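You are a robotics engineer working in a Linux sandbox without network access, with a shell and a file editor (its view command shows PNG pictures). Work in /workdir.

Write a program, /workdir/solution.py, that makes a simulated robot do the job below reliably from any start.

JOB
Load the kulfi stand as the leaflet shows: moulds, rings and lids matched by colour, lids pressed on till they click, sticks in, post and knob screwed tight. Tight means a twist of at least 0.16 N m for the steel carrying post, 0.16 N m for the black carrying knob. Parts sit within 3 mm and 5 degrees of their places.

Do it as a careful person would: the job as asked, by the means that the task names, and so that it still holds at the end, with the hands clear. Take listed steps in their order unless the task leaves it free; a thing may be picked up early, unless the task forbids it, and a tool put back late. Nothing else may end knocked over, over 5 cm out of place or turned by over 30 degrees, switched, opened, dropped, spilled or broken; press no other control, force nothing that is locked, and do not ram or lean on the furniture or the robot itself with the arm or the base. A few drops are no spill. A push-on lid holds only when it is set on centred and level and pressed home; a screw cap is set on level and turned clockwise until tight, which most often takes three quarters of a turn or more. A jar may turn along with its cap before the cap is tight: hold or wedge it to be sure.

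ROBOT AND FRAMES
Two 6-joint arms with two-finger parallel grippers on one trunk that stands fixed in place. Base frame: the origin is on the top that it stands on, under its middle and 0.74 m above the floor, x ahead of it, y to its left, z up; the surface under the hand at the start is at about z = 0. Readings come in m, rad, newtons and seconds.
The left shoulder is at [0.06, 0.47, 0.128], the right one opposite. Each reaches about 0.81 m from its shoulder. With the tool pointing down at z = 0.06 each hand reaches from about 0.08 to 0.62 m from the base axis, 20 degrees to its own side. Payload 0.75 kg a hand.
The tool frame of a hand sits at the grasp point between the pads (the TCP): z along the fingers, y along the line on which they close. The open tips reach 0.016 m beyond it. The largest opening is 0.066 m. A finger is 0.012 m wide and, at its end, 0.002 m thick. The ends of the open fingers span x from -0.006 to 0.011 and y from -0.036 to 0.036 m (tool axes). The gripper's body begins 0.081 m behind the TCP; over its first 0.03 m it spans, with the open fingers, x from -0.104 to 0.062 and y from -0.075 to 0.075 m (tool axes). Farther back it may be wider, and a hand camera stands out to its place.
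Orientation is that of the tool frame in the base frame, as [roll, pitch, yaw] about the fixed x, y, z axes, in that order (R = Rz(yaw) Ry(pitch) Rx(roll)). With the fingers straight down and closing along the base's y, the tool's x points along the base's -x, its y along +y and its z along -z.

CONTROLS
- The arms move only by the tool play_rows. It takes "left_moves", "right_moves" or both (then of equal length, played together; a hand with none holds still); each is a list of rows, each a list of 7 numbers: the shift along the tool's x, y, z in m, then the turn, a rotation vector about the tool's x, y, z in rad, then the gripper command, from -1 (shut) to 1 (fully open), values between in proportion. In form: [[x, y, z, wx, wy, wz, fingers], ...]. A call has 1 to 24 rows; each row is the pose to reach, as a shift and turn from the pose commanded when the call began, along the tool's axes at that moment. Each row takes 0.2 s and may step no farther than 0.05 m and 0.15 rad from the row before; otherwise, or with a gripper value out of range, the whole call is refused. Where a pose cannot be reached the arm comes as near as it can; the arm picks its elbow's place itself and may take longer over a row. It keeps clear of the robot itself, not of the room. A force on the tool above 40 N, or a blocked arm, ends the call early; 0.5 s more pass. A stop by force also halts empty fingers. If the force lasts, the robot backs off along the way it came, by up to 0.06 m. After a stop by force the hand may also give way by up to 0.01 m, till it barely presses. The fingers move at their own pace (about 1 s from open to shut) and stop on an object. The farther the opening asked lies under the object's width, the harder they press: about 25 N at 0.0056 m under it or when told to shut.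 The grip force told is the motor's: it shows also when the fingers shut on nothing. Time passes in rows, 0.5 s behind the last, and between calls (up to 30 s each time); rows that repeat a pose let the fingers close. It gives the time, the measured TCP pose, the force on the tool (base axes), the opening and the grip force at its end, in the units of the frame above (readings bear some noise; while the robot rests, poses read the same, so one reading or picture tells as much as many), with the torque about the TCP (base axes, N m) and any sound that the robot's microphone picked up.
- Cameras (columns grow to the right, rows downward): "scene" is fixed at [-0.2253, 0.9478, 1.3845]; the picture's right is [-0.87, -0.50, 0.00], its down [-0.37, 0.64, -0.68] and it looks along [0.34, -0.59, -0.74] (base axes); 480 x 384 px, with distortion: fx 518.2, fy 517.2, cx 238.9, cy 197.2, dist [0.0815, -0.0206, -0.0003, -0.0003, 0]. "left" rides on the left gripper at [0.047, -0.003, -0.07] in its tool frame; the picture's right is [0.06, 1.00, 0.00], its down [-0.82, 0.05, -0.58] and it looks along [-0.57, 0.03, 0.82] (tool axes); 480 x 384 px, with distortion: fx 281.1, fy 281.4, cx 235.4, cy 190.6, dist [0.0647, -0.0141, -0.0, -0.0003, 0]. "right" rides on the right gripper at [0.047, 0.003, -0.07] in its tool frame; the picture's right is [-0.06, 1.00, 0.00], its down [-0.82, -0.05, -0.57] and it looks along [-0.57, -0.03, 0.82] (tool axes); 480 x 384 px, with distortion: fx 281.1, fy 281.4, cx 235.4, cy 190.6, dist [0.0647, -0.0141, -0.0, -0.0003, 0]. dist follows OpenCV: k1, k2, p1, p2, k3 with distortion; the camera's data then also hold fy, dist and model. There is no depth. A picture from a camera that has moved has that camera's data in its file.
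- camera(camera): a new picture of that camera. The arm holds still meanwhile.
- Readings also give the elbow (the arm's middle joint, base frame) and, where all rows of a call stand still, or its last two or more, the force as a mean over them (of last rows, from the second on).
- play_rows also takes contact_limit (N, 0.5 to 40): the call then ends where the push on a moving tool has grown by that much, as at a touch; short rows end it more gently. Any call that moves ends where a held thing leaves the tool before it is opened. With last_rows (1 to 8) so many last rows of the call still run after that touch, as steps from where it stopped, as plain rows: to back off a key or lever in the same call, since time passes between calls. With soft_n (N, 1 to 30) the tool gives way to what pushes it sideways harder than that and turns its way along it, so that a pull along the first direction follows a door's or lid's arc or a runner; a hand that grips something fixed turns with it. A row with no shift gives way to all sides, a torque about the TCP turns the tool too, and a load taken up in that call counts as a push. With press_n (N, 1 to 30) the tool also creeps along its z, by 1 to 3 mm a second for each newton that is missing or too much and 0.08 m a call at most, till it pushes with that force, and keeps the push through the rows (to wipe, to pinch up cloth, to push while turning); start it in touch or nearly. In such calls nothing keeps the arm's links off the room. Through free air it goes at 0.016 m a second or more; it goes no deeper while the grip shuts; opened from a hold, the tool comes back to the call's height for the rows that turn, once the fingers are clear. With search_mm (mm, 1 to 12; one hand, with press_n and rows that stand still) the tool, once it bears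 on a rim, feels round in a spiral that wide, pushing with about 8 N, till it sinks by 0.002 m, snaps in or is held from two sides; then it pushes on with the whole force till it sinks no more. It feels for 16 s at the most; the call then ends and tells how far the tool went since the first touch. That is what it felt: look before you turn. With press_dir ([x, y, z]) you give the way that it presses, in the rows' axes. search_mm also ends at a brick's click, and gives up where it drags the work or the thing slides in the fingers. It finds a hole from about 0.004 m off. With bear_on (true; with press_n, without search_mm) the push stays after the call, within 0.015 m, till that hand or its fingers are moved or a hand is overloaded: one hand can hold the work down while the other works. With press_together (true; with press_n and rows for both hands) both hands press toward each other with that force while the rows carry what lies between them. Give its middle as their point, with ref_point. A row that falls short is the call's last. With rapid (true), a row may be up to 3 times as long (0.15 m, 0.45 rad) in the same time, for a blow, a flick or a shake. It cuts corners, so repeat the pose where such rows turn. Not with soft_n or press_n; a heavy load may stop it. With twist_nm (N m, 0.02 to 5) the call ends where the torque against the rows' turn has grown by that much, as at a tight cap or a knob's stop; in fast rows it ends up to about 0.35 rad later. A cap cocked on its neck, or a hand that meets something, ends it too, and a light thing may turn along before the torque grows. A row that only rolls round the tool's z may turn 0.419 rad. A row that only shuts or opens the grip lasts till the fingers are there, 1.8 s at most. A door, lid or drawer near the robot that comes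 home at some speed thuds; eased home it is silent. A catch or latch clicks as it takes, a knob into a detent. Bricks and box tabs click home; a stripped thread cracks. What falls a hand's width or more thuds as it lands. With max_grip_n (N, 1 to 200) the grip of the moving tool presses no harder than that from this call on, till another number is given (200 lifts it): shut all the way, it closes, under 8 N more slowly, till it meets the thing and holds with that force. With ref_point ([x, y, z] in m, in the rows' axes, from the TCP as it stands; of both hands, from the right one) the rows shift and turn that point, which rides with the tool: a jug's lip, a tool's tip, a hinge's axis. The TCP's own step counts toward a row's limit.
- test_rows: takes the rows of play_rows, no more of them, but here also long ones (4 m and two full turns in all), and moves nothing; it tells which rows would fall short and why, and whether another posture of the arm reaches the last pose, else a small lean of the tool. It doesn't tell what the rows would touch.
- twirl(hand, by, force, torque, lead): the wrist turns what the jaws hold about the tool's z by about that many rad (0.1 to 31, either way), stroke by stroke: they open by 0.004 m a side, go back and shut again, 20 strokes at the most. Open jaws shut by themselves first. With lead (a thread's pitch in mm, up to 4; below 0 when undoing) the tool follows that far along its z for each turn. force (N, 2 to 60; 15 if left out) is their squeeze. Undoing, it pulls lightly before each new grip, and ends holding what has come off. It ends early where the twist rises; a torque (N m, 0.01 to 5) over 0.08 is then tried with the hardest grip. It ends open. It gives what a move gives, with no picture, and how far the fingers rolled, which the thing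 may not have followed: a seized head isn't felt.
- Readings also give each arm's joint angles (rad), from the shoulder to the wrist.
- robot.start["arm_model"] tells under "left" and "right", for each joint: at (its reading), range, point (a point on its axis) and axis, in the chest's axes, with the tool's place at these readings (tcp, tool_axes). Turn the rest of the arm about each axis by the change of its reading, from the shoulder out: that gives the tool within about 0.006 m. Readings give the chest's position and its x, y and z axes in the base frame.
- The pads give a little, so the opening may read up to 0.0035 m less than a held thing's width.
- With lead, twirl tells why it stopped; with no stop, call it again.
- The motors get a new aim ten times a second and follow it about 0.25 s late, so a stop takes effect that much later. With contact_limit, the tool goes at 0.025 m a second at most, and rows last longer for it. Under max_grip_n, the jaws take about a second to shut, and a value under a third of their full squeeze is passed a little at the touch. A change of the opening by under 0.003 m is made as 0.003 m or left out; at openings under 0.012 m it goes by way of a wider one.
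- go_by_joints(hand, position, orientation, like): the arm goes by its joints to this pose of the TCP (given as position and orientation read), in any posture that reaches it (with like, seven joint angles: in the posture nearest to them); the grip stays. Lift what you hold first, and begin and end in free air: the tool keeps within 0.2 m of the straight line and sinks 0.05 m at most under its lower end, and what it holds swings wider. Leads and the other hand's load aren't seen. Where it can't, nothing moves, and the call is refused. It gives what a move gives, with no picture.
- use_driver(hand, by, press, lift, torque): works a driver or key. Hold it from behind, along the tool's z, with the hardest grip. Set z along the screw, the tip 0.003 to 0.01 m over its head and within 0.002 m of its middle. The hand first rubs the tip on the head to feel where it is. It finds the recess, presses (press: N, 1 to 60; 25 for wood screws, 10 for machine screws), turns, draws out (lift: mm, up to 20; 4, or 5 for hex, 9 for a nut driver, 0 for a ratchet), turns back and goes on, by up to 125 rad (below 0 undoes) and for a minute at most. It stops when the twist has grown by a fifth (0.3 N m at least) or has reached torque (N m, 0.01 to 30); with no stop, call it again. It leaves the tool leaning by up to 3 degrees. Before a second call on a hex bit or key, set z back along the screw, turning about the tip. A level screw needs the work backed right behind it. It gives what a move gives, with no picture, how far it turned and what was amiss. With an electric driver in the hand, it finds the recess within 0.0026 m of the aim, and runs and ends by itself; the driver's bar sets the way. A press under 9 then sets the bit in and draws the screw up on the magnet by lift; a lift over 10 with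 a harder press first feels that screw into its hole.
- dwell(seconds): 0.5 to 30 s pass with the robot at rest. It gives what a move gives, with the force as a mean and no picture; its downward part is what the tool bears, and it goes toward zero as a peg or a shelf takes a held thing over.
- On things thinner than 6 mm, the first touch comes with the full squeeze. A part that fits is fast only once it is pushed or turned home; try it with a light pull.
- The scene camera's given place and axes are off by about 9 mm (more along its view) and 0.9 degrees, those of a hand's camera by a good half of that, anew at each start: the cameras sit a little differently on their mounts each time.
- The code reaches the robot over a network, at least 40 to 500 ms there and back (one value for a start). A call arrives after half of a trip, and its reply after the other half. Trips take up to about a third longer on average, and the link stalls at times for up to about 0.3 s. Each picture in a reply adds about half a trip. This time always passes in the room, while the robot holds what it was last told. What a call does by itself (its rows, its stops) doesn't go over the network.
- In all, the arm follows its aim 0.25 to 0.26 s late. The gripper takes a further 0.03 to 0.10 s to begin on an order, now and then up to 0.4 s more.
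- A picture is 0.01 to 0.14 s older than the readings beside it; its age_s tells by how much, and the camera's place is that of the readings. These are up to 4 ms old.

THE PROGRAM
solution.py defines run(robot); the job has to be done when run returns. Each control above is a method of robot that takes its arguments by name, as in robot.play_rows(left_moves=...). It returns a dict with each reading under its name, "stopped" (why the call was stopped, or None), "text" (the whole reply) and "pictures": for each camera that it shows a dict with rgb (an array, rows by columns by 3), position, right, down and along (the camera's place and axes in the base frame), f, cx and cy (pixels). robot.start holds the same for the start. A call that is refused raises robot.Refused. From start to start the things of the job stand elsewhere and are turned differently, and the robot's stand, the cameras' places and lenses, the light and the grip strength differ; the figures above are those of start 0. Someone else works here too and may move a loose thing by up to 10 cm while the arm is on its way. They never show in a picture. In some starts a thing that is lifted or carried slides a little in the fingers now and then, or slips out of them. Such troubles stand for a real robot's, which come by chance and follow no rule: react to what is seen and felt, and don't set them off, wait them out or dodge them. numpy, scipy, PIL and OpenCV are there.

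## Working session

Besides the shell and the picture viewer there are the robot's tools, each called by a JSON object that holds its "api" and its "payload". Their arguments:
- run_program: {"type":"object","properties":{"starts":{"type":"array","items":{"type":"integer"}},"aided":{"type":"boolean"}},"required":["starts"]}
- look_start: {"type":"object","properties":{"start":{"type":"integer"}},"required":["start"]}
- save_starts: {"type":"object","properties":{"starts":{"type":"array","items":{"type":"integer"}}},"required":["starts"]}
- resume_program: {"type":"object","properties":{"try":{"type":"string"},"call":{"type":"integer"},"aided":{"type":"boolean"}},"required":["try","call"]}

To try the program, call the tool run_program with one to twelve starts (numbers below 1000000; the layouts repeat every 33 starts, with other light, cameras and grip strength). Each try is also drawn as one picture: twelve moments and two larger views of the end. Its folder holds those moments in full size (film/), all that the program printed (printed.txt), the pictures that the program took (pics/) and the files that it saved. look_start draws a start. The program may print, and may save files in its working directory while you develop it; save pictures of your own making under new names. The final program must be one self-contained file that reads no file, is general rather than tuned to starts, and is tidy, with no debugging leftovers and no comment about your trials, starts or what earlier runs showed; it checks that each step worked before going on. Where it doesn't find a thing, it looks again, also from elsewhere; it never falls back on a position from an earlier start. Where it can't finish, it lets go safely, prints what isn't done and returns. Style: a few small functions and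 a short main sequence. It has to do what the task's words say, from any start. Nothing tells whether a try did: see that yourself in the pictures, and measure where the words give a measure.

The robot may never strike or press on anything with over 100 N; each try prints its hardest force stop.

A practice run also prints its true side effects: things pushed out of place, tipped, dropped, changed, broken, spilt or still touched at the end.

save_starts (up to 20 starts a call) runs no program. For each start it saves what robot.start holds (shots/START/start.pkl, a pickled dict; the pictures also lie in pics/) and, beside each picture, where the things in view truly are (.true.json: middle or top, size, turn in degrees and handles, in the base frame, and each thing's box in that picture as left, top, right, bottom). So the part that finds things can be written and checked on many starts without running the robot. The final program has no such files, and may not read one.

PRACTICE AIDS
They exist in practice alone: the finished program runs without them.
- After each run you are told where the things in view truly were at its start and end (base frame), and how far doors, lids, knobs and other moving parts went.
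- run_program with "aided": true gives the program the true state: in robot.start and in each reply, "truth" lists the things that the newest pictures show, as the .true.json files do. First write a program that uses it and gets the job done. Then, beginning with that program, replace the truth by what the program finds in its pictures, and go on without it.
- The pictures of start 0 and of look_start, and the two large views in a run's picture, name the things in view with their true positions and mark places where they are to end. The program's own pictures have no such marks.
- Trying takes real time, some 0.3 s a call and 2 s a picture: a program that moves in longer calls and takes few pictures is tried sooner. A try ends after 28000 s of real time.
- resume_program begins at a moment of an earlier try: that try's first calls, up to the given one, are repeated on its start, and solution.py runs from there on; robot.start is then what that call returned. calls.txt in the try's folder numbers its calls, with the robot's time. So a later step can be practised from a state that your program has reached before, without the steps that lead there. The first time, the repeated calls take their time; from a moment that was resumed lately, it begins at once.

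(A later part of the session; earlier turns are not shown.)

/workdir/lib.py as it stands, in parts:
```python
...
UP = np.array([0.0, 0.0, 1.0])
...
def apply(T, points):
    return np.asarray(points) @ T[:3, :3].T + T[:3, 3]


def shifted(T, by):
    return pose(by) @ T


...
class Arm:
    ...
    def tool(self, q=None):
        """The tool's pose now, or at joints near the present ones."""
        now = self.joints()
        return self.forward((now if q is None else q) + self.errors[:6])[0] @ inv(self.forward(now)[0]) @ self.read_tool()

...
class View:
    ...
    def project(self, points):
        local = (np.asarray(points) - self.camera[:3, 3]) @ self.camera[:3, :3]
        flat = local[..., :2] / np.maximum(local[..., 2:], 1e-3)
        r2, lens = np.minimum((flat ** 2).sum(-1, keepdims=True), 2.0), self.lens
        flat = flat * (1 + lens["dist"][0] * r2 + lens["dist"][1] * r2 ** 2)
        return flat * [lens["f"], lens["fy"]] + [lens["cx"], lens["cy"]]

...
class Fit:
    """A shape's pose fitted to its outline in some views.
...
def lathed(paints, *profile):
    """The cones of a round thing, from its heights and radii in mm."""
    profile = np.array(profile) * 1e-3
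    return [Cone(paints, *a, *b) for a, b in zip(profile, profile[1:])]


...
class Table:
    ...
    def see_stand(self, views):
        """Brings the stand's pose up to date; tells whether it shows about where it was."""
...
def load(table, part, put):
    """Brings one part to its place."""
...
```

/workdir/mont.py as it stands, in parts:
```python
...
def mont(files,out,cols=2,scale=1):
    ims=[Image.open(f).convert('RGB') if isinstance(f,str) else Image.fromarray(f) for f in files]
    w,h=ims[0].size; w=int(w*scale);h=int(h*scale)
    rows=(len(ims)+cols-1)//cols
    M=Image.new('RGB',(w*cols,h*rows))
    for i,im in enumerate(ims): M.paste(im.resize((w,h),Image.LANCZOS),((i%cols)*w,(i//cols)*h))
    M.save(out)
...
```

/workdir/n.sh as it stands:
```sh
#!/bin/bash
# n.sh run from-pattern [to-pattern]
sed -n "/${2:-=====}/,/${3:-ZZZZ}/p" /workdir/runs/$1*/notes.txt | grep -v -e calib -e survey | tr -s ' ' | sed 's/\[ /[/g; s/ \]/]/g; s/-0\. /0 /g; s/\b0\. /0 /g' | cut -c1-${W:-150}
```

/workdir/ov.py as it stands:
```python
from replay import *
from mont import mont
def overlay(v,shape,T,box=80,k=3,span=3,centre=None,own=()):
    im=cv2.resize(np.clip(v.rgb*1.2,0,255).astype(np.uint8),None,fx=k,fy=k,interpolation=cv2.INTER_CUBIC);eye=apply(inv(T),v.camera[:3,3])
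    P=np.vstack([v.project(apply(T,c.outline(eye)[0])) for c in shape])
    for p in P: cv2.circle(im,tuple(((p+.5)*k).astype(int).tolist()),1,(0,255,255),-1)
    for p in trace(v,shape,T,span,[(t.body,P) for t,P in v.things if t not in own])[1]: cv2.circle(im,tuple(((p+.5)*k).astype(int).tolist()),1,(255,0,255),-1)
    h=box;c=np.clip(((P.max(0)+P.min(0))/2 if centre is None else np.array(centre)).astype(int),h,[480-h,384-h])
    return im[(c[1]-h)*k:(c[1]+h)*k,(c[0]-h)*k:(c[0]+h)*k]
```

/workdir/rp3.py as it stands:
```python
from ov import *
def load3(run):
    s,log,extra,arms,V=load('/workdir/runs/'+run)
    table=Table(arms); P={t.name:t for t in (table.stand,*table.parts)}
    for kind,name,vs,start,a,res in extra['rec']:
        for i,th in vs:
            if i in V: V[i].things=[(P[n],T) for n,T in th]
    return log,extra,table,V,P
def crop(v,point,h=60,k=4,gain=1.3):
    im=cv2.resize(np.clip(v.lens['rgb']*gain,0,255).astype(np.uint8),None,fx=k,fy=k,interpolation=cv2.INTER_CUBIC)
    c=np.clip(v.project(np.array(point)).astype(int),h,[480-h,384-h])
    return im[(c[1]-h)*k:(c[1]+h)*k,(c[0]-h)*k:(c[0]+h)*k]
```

View /workdir/v/a.png

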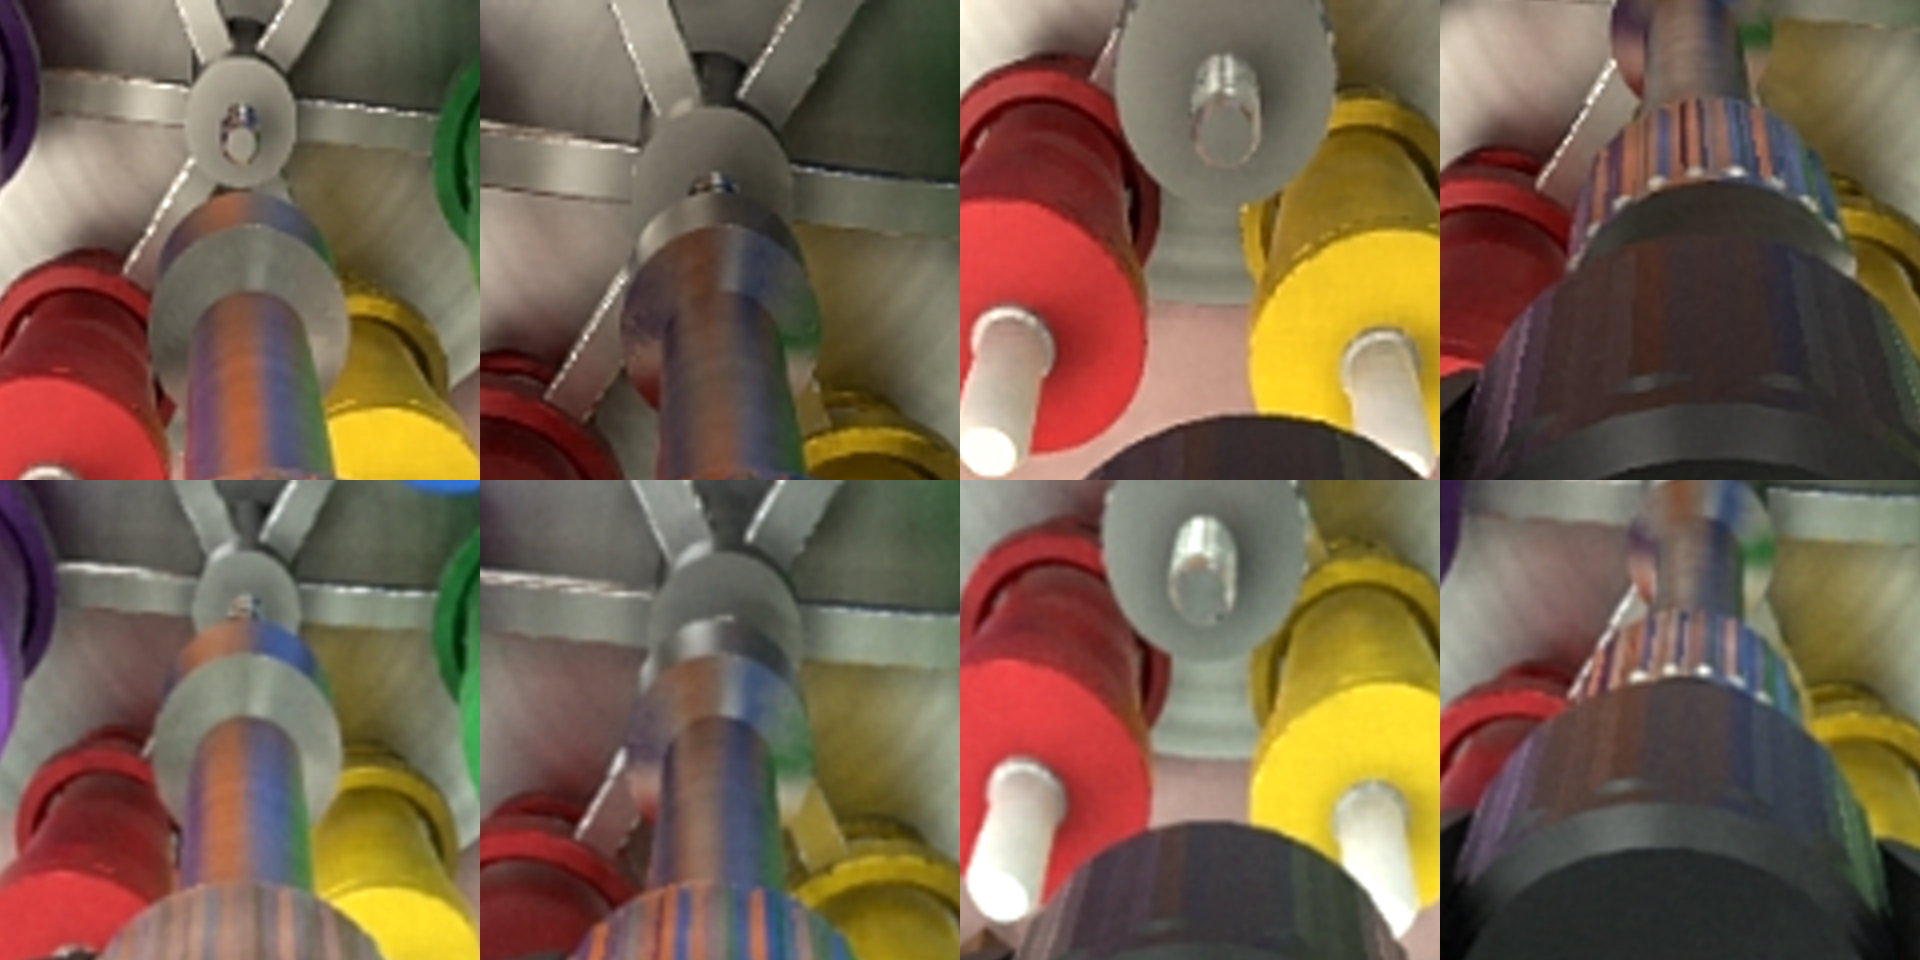

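```bash
cd /workdir && W=170 ./n.sh 026_start67 '===== post' | grep -v -e gripped -e rise -e regrip -e 'stand [17]' | cut -c1-130 | awk 'NR<22 || /=====|tighten|enter|over|in hand|screw/'; cat > t1.py <<'E'
from rp3 import *
ims=[]
for run in ('026_start71','026_start84','026_start67'):
    log,extra,table,V,P=load3(run)
    n=0
    for kind,name,vs,start,a,res in extra['rec']:
        if kind=='grip' and name=='post' and n<2:
            n+=1;v=V[vs[0][0]];T=v.tool@res
            ims.append(overlay(v,table.post.body,T,box=50,k=5,centre=v.project(apply(T,[0,0,.03])),own=[table.post]))
            print(run,vs[0][0],(apply(res,[0,0,0])*1e3).round(1),(apply(res,[0,0,.094])*1e3).round(1))
mont(ims,'v/a.png',3,1)
E
python3 t1.py
```

```text
 530 ===== post
 533 measure post 42 0.88 [0.4 -0.9 3.8 0 0 -0.] [0.4064 0.4291 0.0068]
 533 plan post cost 0.375 lean 0.25 turn -0.0
 535 measure post 42 0.88 [0.5 0.2 0.3 0 0 -0.] [0.4069 0.4293 0.0071]
 537 at [-0.7588 -0.0412 0.4022]
 538 grip 0.025 33.0
 539 leave 0.0 -0.0
 541 in hand post 60 0.87 [0 0.2 -1. -1.9 12.8 0.] w 0.025
 544 in hand post 54 0.78 [0.3 -0.2 -0.2 1.6 2.4 -0.] w 0.025
 551 over [-0.3167 -0.1262 -0.] [0.6698 -0.3962 22.2936]
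 552 enter [-0.2092 2.6309 9.2133] [-2.5 3.4 -0.8]
 553 down [1.7617 1.8317 6.4188] [-3. 5.9 -3.4]
 556 CHECKPOINT post_on
 556 screw left 0.15 2.2
 571 stroke False 2.2058 [0.01 -0.11 0.13] [-10. 13.6 -0.5] 0.025 [-1.878 0.9545 -0.]
 584 stroke False 4.4058 [-0.12 -0.14 0.09] [-7.3 7.2 0.2] 0.025 [-0.0601 0.0514 -0.]
 595 stroke False 6.5986 [-0.13 -0.03 0.1] [-6.6 9.4 -0.2] 0.025 [1.3061 -0.6327 -0.]
 611 stroke False 8.7978 [-0.2 -0.18 0.08] [-6.9 9.9 0.6] 0.025 [-1.1 -0.9615 -0.]
 624 stroke False 10.9942 [-0.1 -0.1 0.12] [-7.6 8.9 0.] 0.025 [0.3052 1.0513 -0.]
 641 stroke False 13.188 [-0.23 -0.19 0.12] [-7.1 9.1 0.3] 0.025 [1.1566 0.3865 -0.]
 652 stroke False 15.385 [0.09 -0.05 0.12] [-8.6 11.2 1.2] 0.025 [-0.6525 1.1217 -0.]
 737 tighten 0.0597 [0.22 0.2 0.21 0.23]
 740 ===== knob
 751 in hand knob 47 0.98 [-0.3 0.1 -0.2 1. 0.4 -0.] w 0.0314
 767 in hand knob 34 0.97 [0 0.2 -0.1 0.1 0.1 0.] w 0.0314
 770 in hand knob 34 0.97 [0 0 0 0.6 0.3 0.] w 0.0314
 772 over [0.4521 -0.1337 0.] [-0.9586 0.8797 24.4539]
 773 enter [0.6796 0.3966 11.1882] [-0.6 1.4 0.5]
 777 screw left 0.2 1.8
1067 tighten 0.0689 [0.15 0.13 0.11 0.07 0.11 0.05 0 0.17 0.21 0.25]
026_start71 525 [ 8.3 -1.4 99.7] [1.7 0.1 6. ]
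026_start71 528 [ 8.2 -1.4 99.7] [1.7 0.2 6. ]
026_start84 530 [13.  -2.1 96.2] [2.4 0.2 2.9]
026_start84 533 [13.  -2.  96.5] [ 2.3 -0.1  3.2]
026_start67 541 [28.3  0.4 98.7] [3.8 0.2 8. ]
026_start67 544 [28.3  0.3 99. ] [3.5 0.1 8.3]
```

View /workdir/v/a.png

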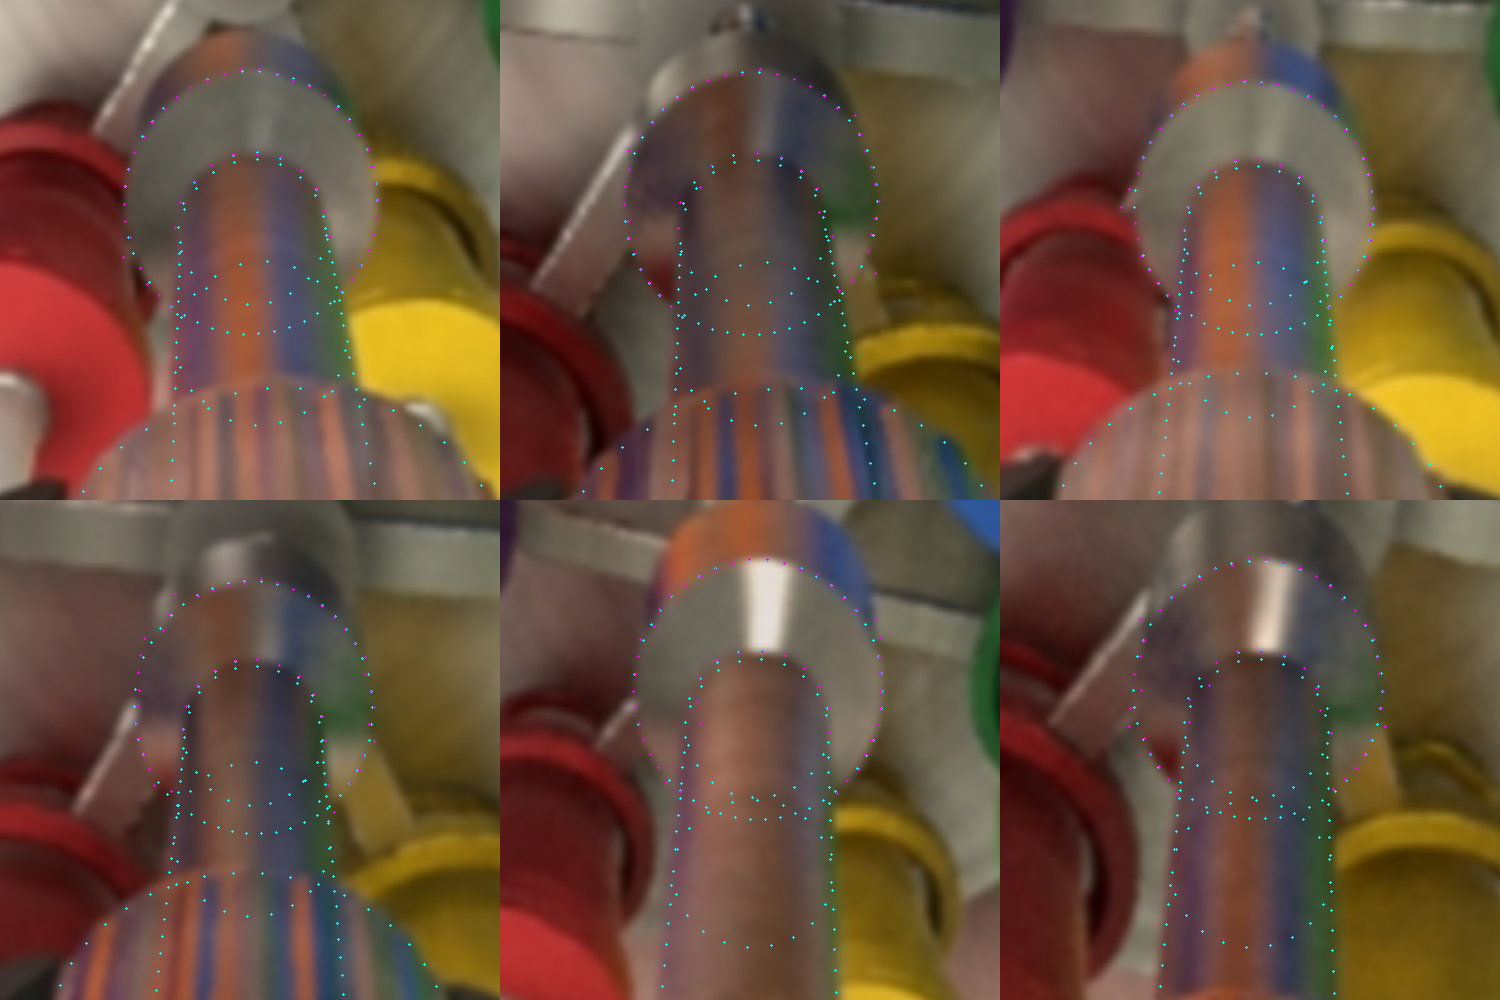

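```bash
cd /workdir && cat > t1.py <<'E'
from rp3 import *
ims=[]
for run in ('026_start71','026_start84','026_start67'):
    log,extra,table,V,P=load3(run)
    cp=pickle.load(open(f'/workdir/runs/{run}/cp_post.pkl','rb'))
    for t,x in zip([table.stand]+table.parts,cp['things']): t.found,t.done=x[:2]
    n=0
    for kind,name,vs,start,a,res in extra['rec']:
        if kind=='grip' and name=='knob':
            v=V[vs[0][0]]; v.things=[(t,v.tool@res if t is table.knob else T) for t,T in v.things]
            table.see_stand([v]); st=table.post.pose
            out=[]
            for sh,play in ((lathed((),(104.5,13.2),(105,13.2))+lathed(None,(106,4),(119,4)),[.002,.002,.003]),(lathed(("dull",),(104.5,13.2),(105,13.2))+lathed(None,(106,4),(119,4)),[.002,.002,.003]),(lathed(("dull",),(104.5,13.2),(105,13.2))+lathed(None,(106,4),(119,4)),[.002,.002,.0003])):
                f=Fit([v],sh,shifted(st,.0027*UP),np.r_[play,0,0,0],(6,4,3,2),own=[table.post])
                out.append((f.count,round(f.share,2),((f.pose-st)[:3,3]*1e3).round(1).tolist()))
            print(run,vs[0][0],(st[:2,3]*1e3).round(1),*out)
            if n<2 and f.count>20: n+=1; ims.append(overlay(v,sh,f.pose,box=50,k=5,own=[table.post]))
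mont(ims,'v/a.png',3,1)
E
python3 t1.py
```

```text
026_start71 662 [317.4  28.6] (33, 0.97, [0.6, 0.0, 2.0]) (25, 0.74, [0.7, -0.1, 1.9]) (27, 0.79, [0.4, 0.2, 2.7])
026_start71 665 [317.1  28.1] (16, 0.89, [0.9, -0.2, 2.7]) (11, 0.61, [0.8, -0.1, 3.3]) (10, 0.53, [1.0, -0.1, 2.7])
026_start71 673 [317.5  28.7] (26, 0.84, [0.5, 0.2, 2.4]) (24, 0.77, [0.5, 0.1, 2.4]) (24, 0.77, [0.4, 0.2, 2.7])
026_start71 676 [317.1  27.8] (13, 0.68, [0.3, 0.1, 3.7]) (10, 0.53, [0.7, 0.3, 3.8]) (10, 0.53, [0.8, -0.1, 2.7])
026_start71 684 [317.6  28.6] (30, 0.83, [0.6, 0.2, 2.4]) (26, 0.72, [0.5, 0.3, 2.6]) (26, 0.72, [0.5, 0.3, 2.7])
026_start71 687 [317.1  28.1] (13, 0.93, [0.7, -0.1, 3.1]) (6, 0.4, [-0.1, -0.0, 3.2]) (6, 0.38, [0.1, -0.2, 2.7])
026_start71 693 [317.5  28.7] (30, 0.88, [0.6, 0.1, 2.3]) (26, 0.76, [0.5, 0.2, 2.7]) (26, 0.76, [0.5, 0.3, 2.7])
026_start71 696 [317.2  28.3] (12, 0.8, [0.9, -0.1, 3.3]) (10, 0.56, [0.2, 0.5, 2.7]) (11, 0.61, [0.2, 0.5, 2.7])
026_start71 704 [317.6  28.9] (28, 0.88, [0.7, -0.1, 1.8]) (25, 0.78, [0.6, -0.1, 1.9]) (25, 0.78, [0.4, 0.2, 2.7])
026_start71 707 [317.2  28. ] (13, 0.76, [0.8, -0.1, 3.2]) (8, 0.47, [0.6, -0.1, 3.5]) (8, 0.47, [0.7, -0.3, 2.7])
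026_start71 714 [317.7  28.6] (31, 0.91, [0.5, 0.3, 2.6]) (27, 0.79, [0.4, 0.3, 2.6]) (27, 0.79, [0.4, 0.3, 2.7])
026_start71 717 [317.6  28. ] (13, 0.93, [0.8, -0.2, 3.1]) (10, 0.59, [0.1, 0.5, 2.8]) (9, 0.56, [0.2, 0.5, 2.7])
026_start84 688 [408.6  79.1] (29, 0.91, [-0.1, 0.6, 3.7]) (23, 0.72, [0.1, 0.3, 3.1]) (25, 0.76, [0.2, 0.2, 2.7])
026_start84 691 [409.7  79.5] (8, 1.0, [-0.1, -0.3, 2.8]) (5, 0.5, [0.6, 0.6, 2.6]) (5, 0.5, [0.6, 0.6, 2.7])
026_start67 751 [377.2   4.3] (0, 0.0, [0.0, 0.0, 2.7]) (0, 0.0, [0.0, 0.0, 2.7]) (0, 0.0, [0.0, 0.0, 2.7])
026_start67 767 [376.4   4.6] (35, 0.85, [0.5, -0.4, 1.7]) (26, 0.65, [0.2, 0.0, 2.4]) (29, 0.72, [0.2, 0.1, 2.7])
026_start67 770 [377.1   4.6] (22, 0.85, [0.1, -0.1, 2.6]) (14, 0.5, [-0.3, 0.7, 1.9]) (15, 0.54, [-0.6, 0.9, 2.7])
```

View /workdir/v/a.png

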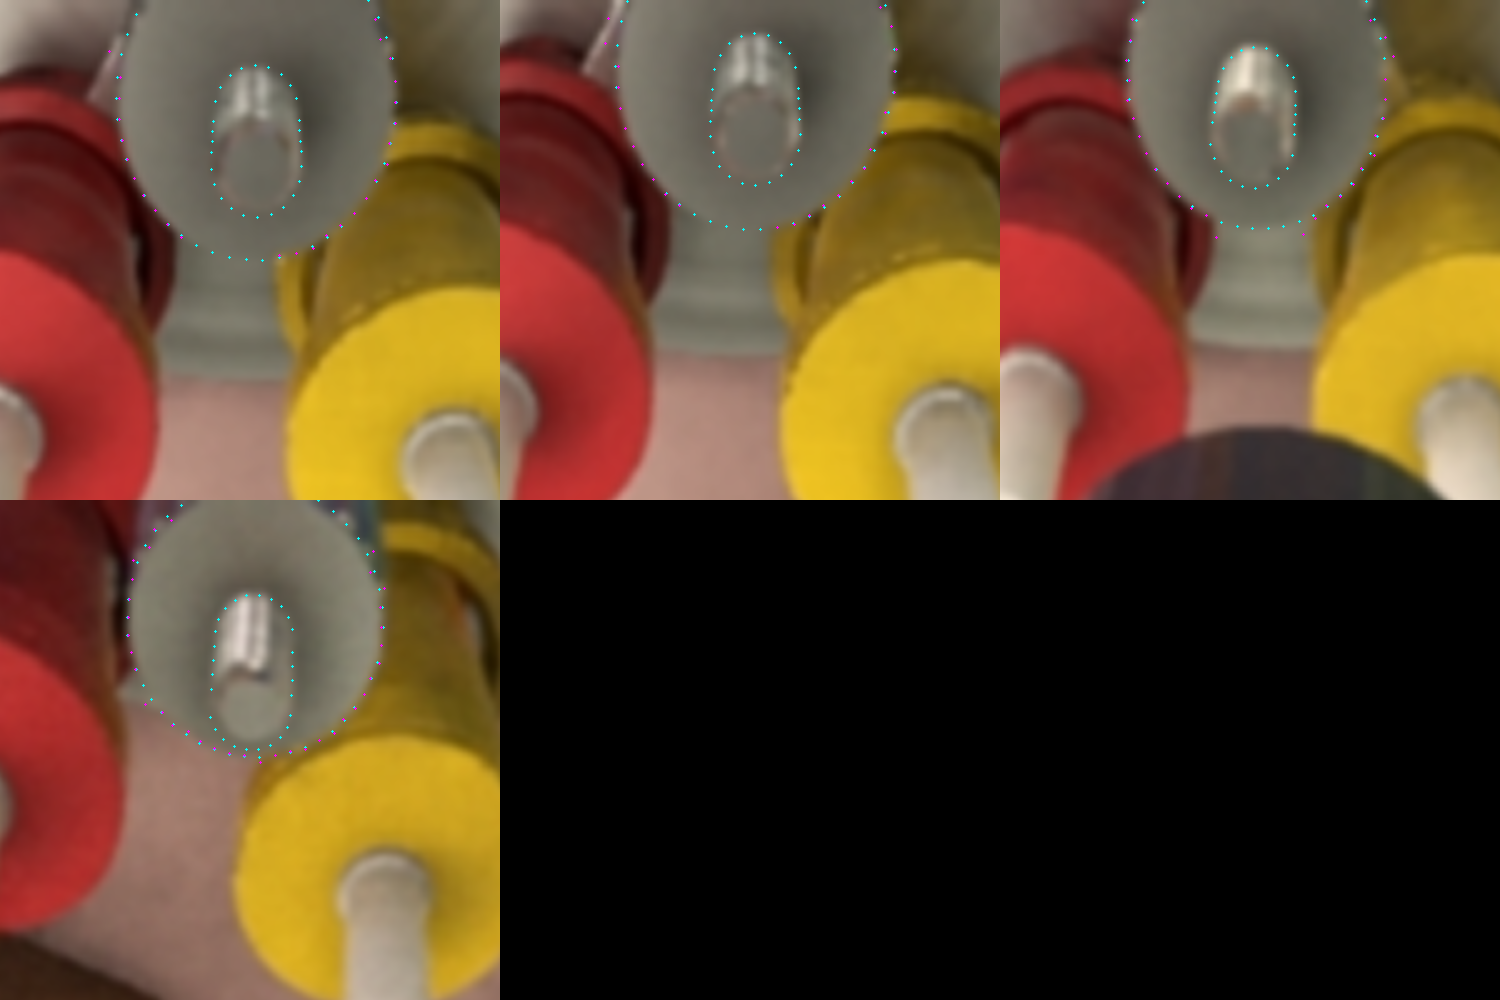

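```bash
cd /workdir && W=150 ./n.sh 026_start49 '===== orange lid' '===== [a-z]* mould.s' | awk '/=====/{n++} n<2' | cut -c1-150; grep -n 'force on the tool' runs/026_start49/notes.txt | cut -c1-100; for r in 49 67 71 84; do echo $r; grep -e '^ *[0-9]* end' -e TROUBLE -e ' grip 0' runs/026_start$r/notes.txt | head -60| awk '/end/{printf "%s ", $NF} /TROUBLE/{print} / grip /{g=g" "$NF} END{print ""; print g}' | cut -c1-200 | head -8; done
```

```text
 294 ===== orange lid
 296 measure orange lid 47 0.84 [-0.9 0.8 -1.2 0 0 0.] [0.3961 -0.2042 -0.0012]
 296 plan orange lid cost 0.18 lean 0.2 turn -0.6
 298 measure orange lid 55 0.98 [-0.2 -0.2 1.7 0 0 -0.] [0.3959 -0.2044 0.0005]
 301 at [-0.3267 0.0376 1.2129]
 302 grip 0.0476 21.0
 303 leave 0.0 -0.0
 305 in hand orange lid 33 0.89 [-1.4 0.5 -0.3 -3.6 2.2 -0.] w 0.0476
 305 measure orange mould 60 0.94 [0.1 -0.6 -0.7 0 0 0.] [0.4625 -0.0723 0.0077]
 308 in hand orange lid 30 0.94 [-0.4 0 0.3 1.2 1.4 -0.] w 0.0476
 308 measure orange mould 72 0.85 [0.1 -0.6 -0.7 0 0 0.] [0.4625 -0.0722 0.0077]
 309 over [-0.1558 -0.4579 -0.] [0.4529 0.7497 20.4685]
 310 in [2.7162 2.3707 8.7205] [-4.9 -5.4 2.3]
 311 press 0 2.9117 [467.6983 -66.3074] [0.7 0 6.6]
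 312 press 1 -0.9683 [467.5805 -66.7202] [1.4 0.5 6.5]
 313 press 0 5.5065 [467.6244 -67.2887] [-1. -1.1 8.5]
 314 press 1 5.3295 [467.9244 -66.8781] [-0.2 0.2 11.9]
 315 press 2 5.3447 [468.0206 -66.4799] [4. 3. 16.1]
 316 press 3 5.3351 [467.9208 -66.6783] [-0.3 -0.6 16.9]
 317 press 4 5.2315 [467.828 -66.6801] [0.9 0.6 19.5]
 318 press 5 4.9389 [468.2266 -66.9668] [1.5 2.4 21.4]
 318 end [3.3464 3.3738 1.9262]
 322 measure orange lid 12 0.29 [4.5 -3.5 0.7 17.8 23.5 0.] [0.4661 -0.0688 0.0957]
 327 press 0 18.7367 [464.3525 -68.1696] [-4.1 -3.3 9.3]
 328 press 1 18.6347 [464.5088 -67.7943] [-2.7 -1. 12.4]
 329 press 2 18.5081 [464.8049 -67.2868] [-3.5 -4. 14.6]
 330 press 3 18.4068 [465.5224 -67.1561] [-0.8 -0.3 19.3]
 331 press 4 18.2268 [465.8016 -66.8623] [1.8 2.8 22.4]
 332 press 5 18.1033 [465.4337 -67.149] [-3.6 -3.7 21.9]
 333 press 6 18.0262 [465.7304 -66.7416] [-0.6 -0.5 26.2]
 334 press 7 18.0512 [465.8866 -66.2425] [2.1 1.9 29.9]
 335 press 8 17.9579 [465.9884 -66.1379] [-0.8 -0.4 31.7]
 336 press 9 17.9741 [466.1829 -65.8348] [2.3 3. 36.6]
 337 press 10 17.9617 [466.0868 -66.1349] [-2. -1.8 36.2]
 338 press 11 17.8685 [466.1888 -66.0304] [-3.7 -3.4 38.7]
 339 ! play_rows stopped in row 2 (right hand): the force on the tool passed its limit at 41 N (the readings are from after the stop); the commanded p
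 341 TROUBLE orange lid: it did not click
 343 measure orange lid 19 0.47 [7.7 -5. -2. 0 0 0.] [0.4686 -0.0659 0.093]
 343 plan orange lid cost 0.0464 lean 0.2 turn -0.0
 345 measure orange lid 17 0.44 [-0.1 0 -1.3 0 0 -0.] [0.4685 -0.066 0.0918]
 350 at [0.8152 -0.1013 0.5271]
 351 grip 0.0465 21.5
 352 leave 0.0 -0.0
 354 in hand orange lid 3 0.08 [3.7 0 0.2 0.1 -0.4 0.] w 0.0465
 354 measure orange mould 71 0.96 [-0.6 -0.3 -0.8 0 0 -0.] [0.462 -0.0729 0.0076]
 357 in hand orange lid 6 0.19 [4.6 -0.4 -15.3 -0.8 2.9 0.] w 0.0465
 357 measure orange mould 84 0.88 [-0.6 -0.3 -0.7 0 0 -0.] [0.462 -0.0729 0.0076]
 358 over [0.3036 -0.6207 -0.] [-0.0475 0.8711 18.0619]
 359 in [1.4649 0.7148 10.4433] [-1.5 -1.9 6.3]
 360 press 0 2.9423 [464.4596 -71.8215] [-2.4 -1.6 8.1]
 361 press 1 -3.901 [463.1974 -71.9252] [-2.1 -1.8 6.]
 362 press 0 1.8312 [462.9844 -72.4376] [-1.1 0 9.7]
 363 press 1 -0.7435 [462.207 -72.7429] [-0.5 -0.8 11.7]
 363 end [-0.9167 -0.8852 -3.7173]
 367 measure orange lid 42 0.98 [-0.7 0.5 0.5 1.4 2.3 -0.] [0.4612 -0.0727 0.0955]
 371 press 0 12.17 [463.8744 -68.6333] [-1.9 -1.7 6.]
 372 press 1 11.2336 [463.2339 -68.6001] [-4.5 -4.8 8.8]
 373 ! play_rows None {'heard': 'snap'}
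 373 press 2 10.9548 [464.5045 -68.8965] [-1.7 -2.9 11.5]
 376 measure orange lid 41 0.98 [0 0.5 -0.7 -0.1 0.5 -0.] [0.4615 -0.0727 0.0944]
218: 339   ! play_rows stopped in row 2 (right hand): the force on the tool passed its limit at 41 N
49
0.1157] 0.1304] 0.9233] 1.9262]  341 TROUBLE orange lid: it did not click
-3.7173] -0.2218] -6.2001] 14782 TROUBLE post: it does not get tight
14851 TROUBLE post: the right arm cannot reach
14921 TROUBLE post: the right arm cannot reach
14991 TROUBLE post: the right arm cannot reach
15059 TROUBLE post: the right arm cannot reach
15128 TROUBLE post: the right arm cannot reach

67
 238 TROUBLE blue lid: it landed on the rim
] -1.0074] -0.3885] ] -0.6785] -0.7979] 
 32.7 32.8 32.6 32.5 33.3 32.8 32.7 33.0 33.3 33.2 33.1 32.6 32.6 32.9 32.9 32.3 32.7 33.7 33.7 33.0 32.5 33.0
71
-1.5004] -0.9045] -0.3899] -0.6144] -0.8534] -0.5694]  535 TROUBLE post: it did not go in
 546 TROUBLE post: it did not go in
 671 TROUBLE knob: it did not go in
 682 TROUBLE knob: it did not go in
 691 TROUBLE knob: it did not go in
 702 TROUBLE knob: it did not go in
 712 TROUBLE knob: it did not go in

84
-0.4683] 0.0668] -0.0714] 0.2945] -0.2972] 0.1545]  538 TROUBLE post: it did not go in
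 589 TROUBLE post: the stand has been moved
 655 TROUBLE knob: it has been moved
 708 TROUBLE knob: the stand has been moved
 834 TROUBLE knob: the left arm cannot reach
 871 TROUBLE knob: the left arm cannot reach
 906 TROUBLE knob: the left arm cannot reach
 939 TROUBLE knob: the left arm cannot reach
```

```bash
cd /workdir; ls; wc -l src/*.py ex/full.py; cat build.sh
```

```text
build.sh
cal.py
chain.py
col.py
det.py
e2.py
errfit.py
errmod.py
ex
fing.py
fr.py
fr2.py
fr3.py
geo.py
kp.py
lay.py
lib.py
mont.py
n.sh
ov.py
pics
replay.py
rp.py
rp3.py
runs
sf.py
shots
show.py
shp.py
solution.py
src
src_021
src_025
standfit.py
start0
t1.py
t2.py
tab.py
v
   79 src/a_head.py
  239 src/b_arm.py
  205 src/c_vis.py
  172 src/d_stand.py
   66 src/dev.py
  138 src/e_parts.py
  116 src/f_plan.py
  124 src/g_work.py
  187 src/h_carry.py
  222 src/i_put.py
   24 ex/full.py
 1572 total
#!/bin/bash
# usage: build.sh main.py
cd /workdir; cat src/[a-w]_*.py src/dev.py $1 > solution.py; cat src/[a-w]_*.py src/dev.py > lib.py; python3 -c "import solution"
```

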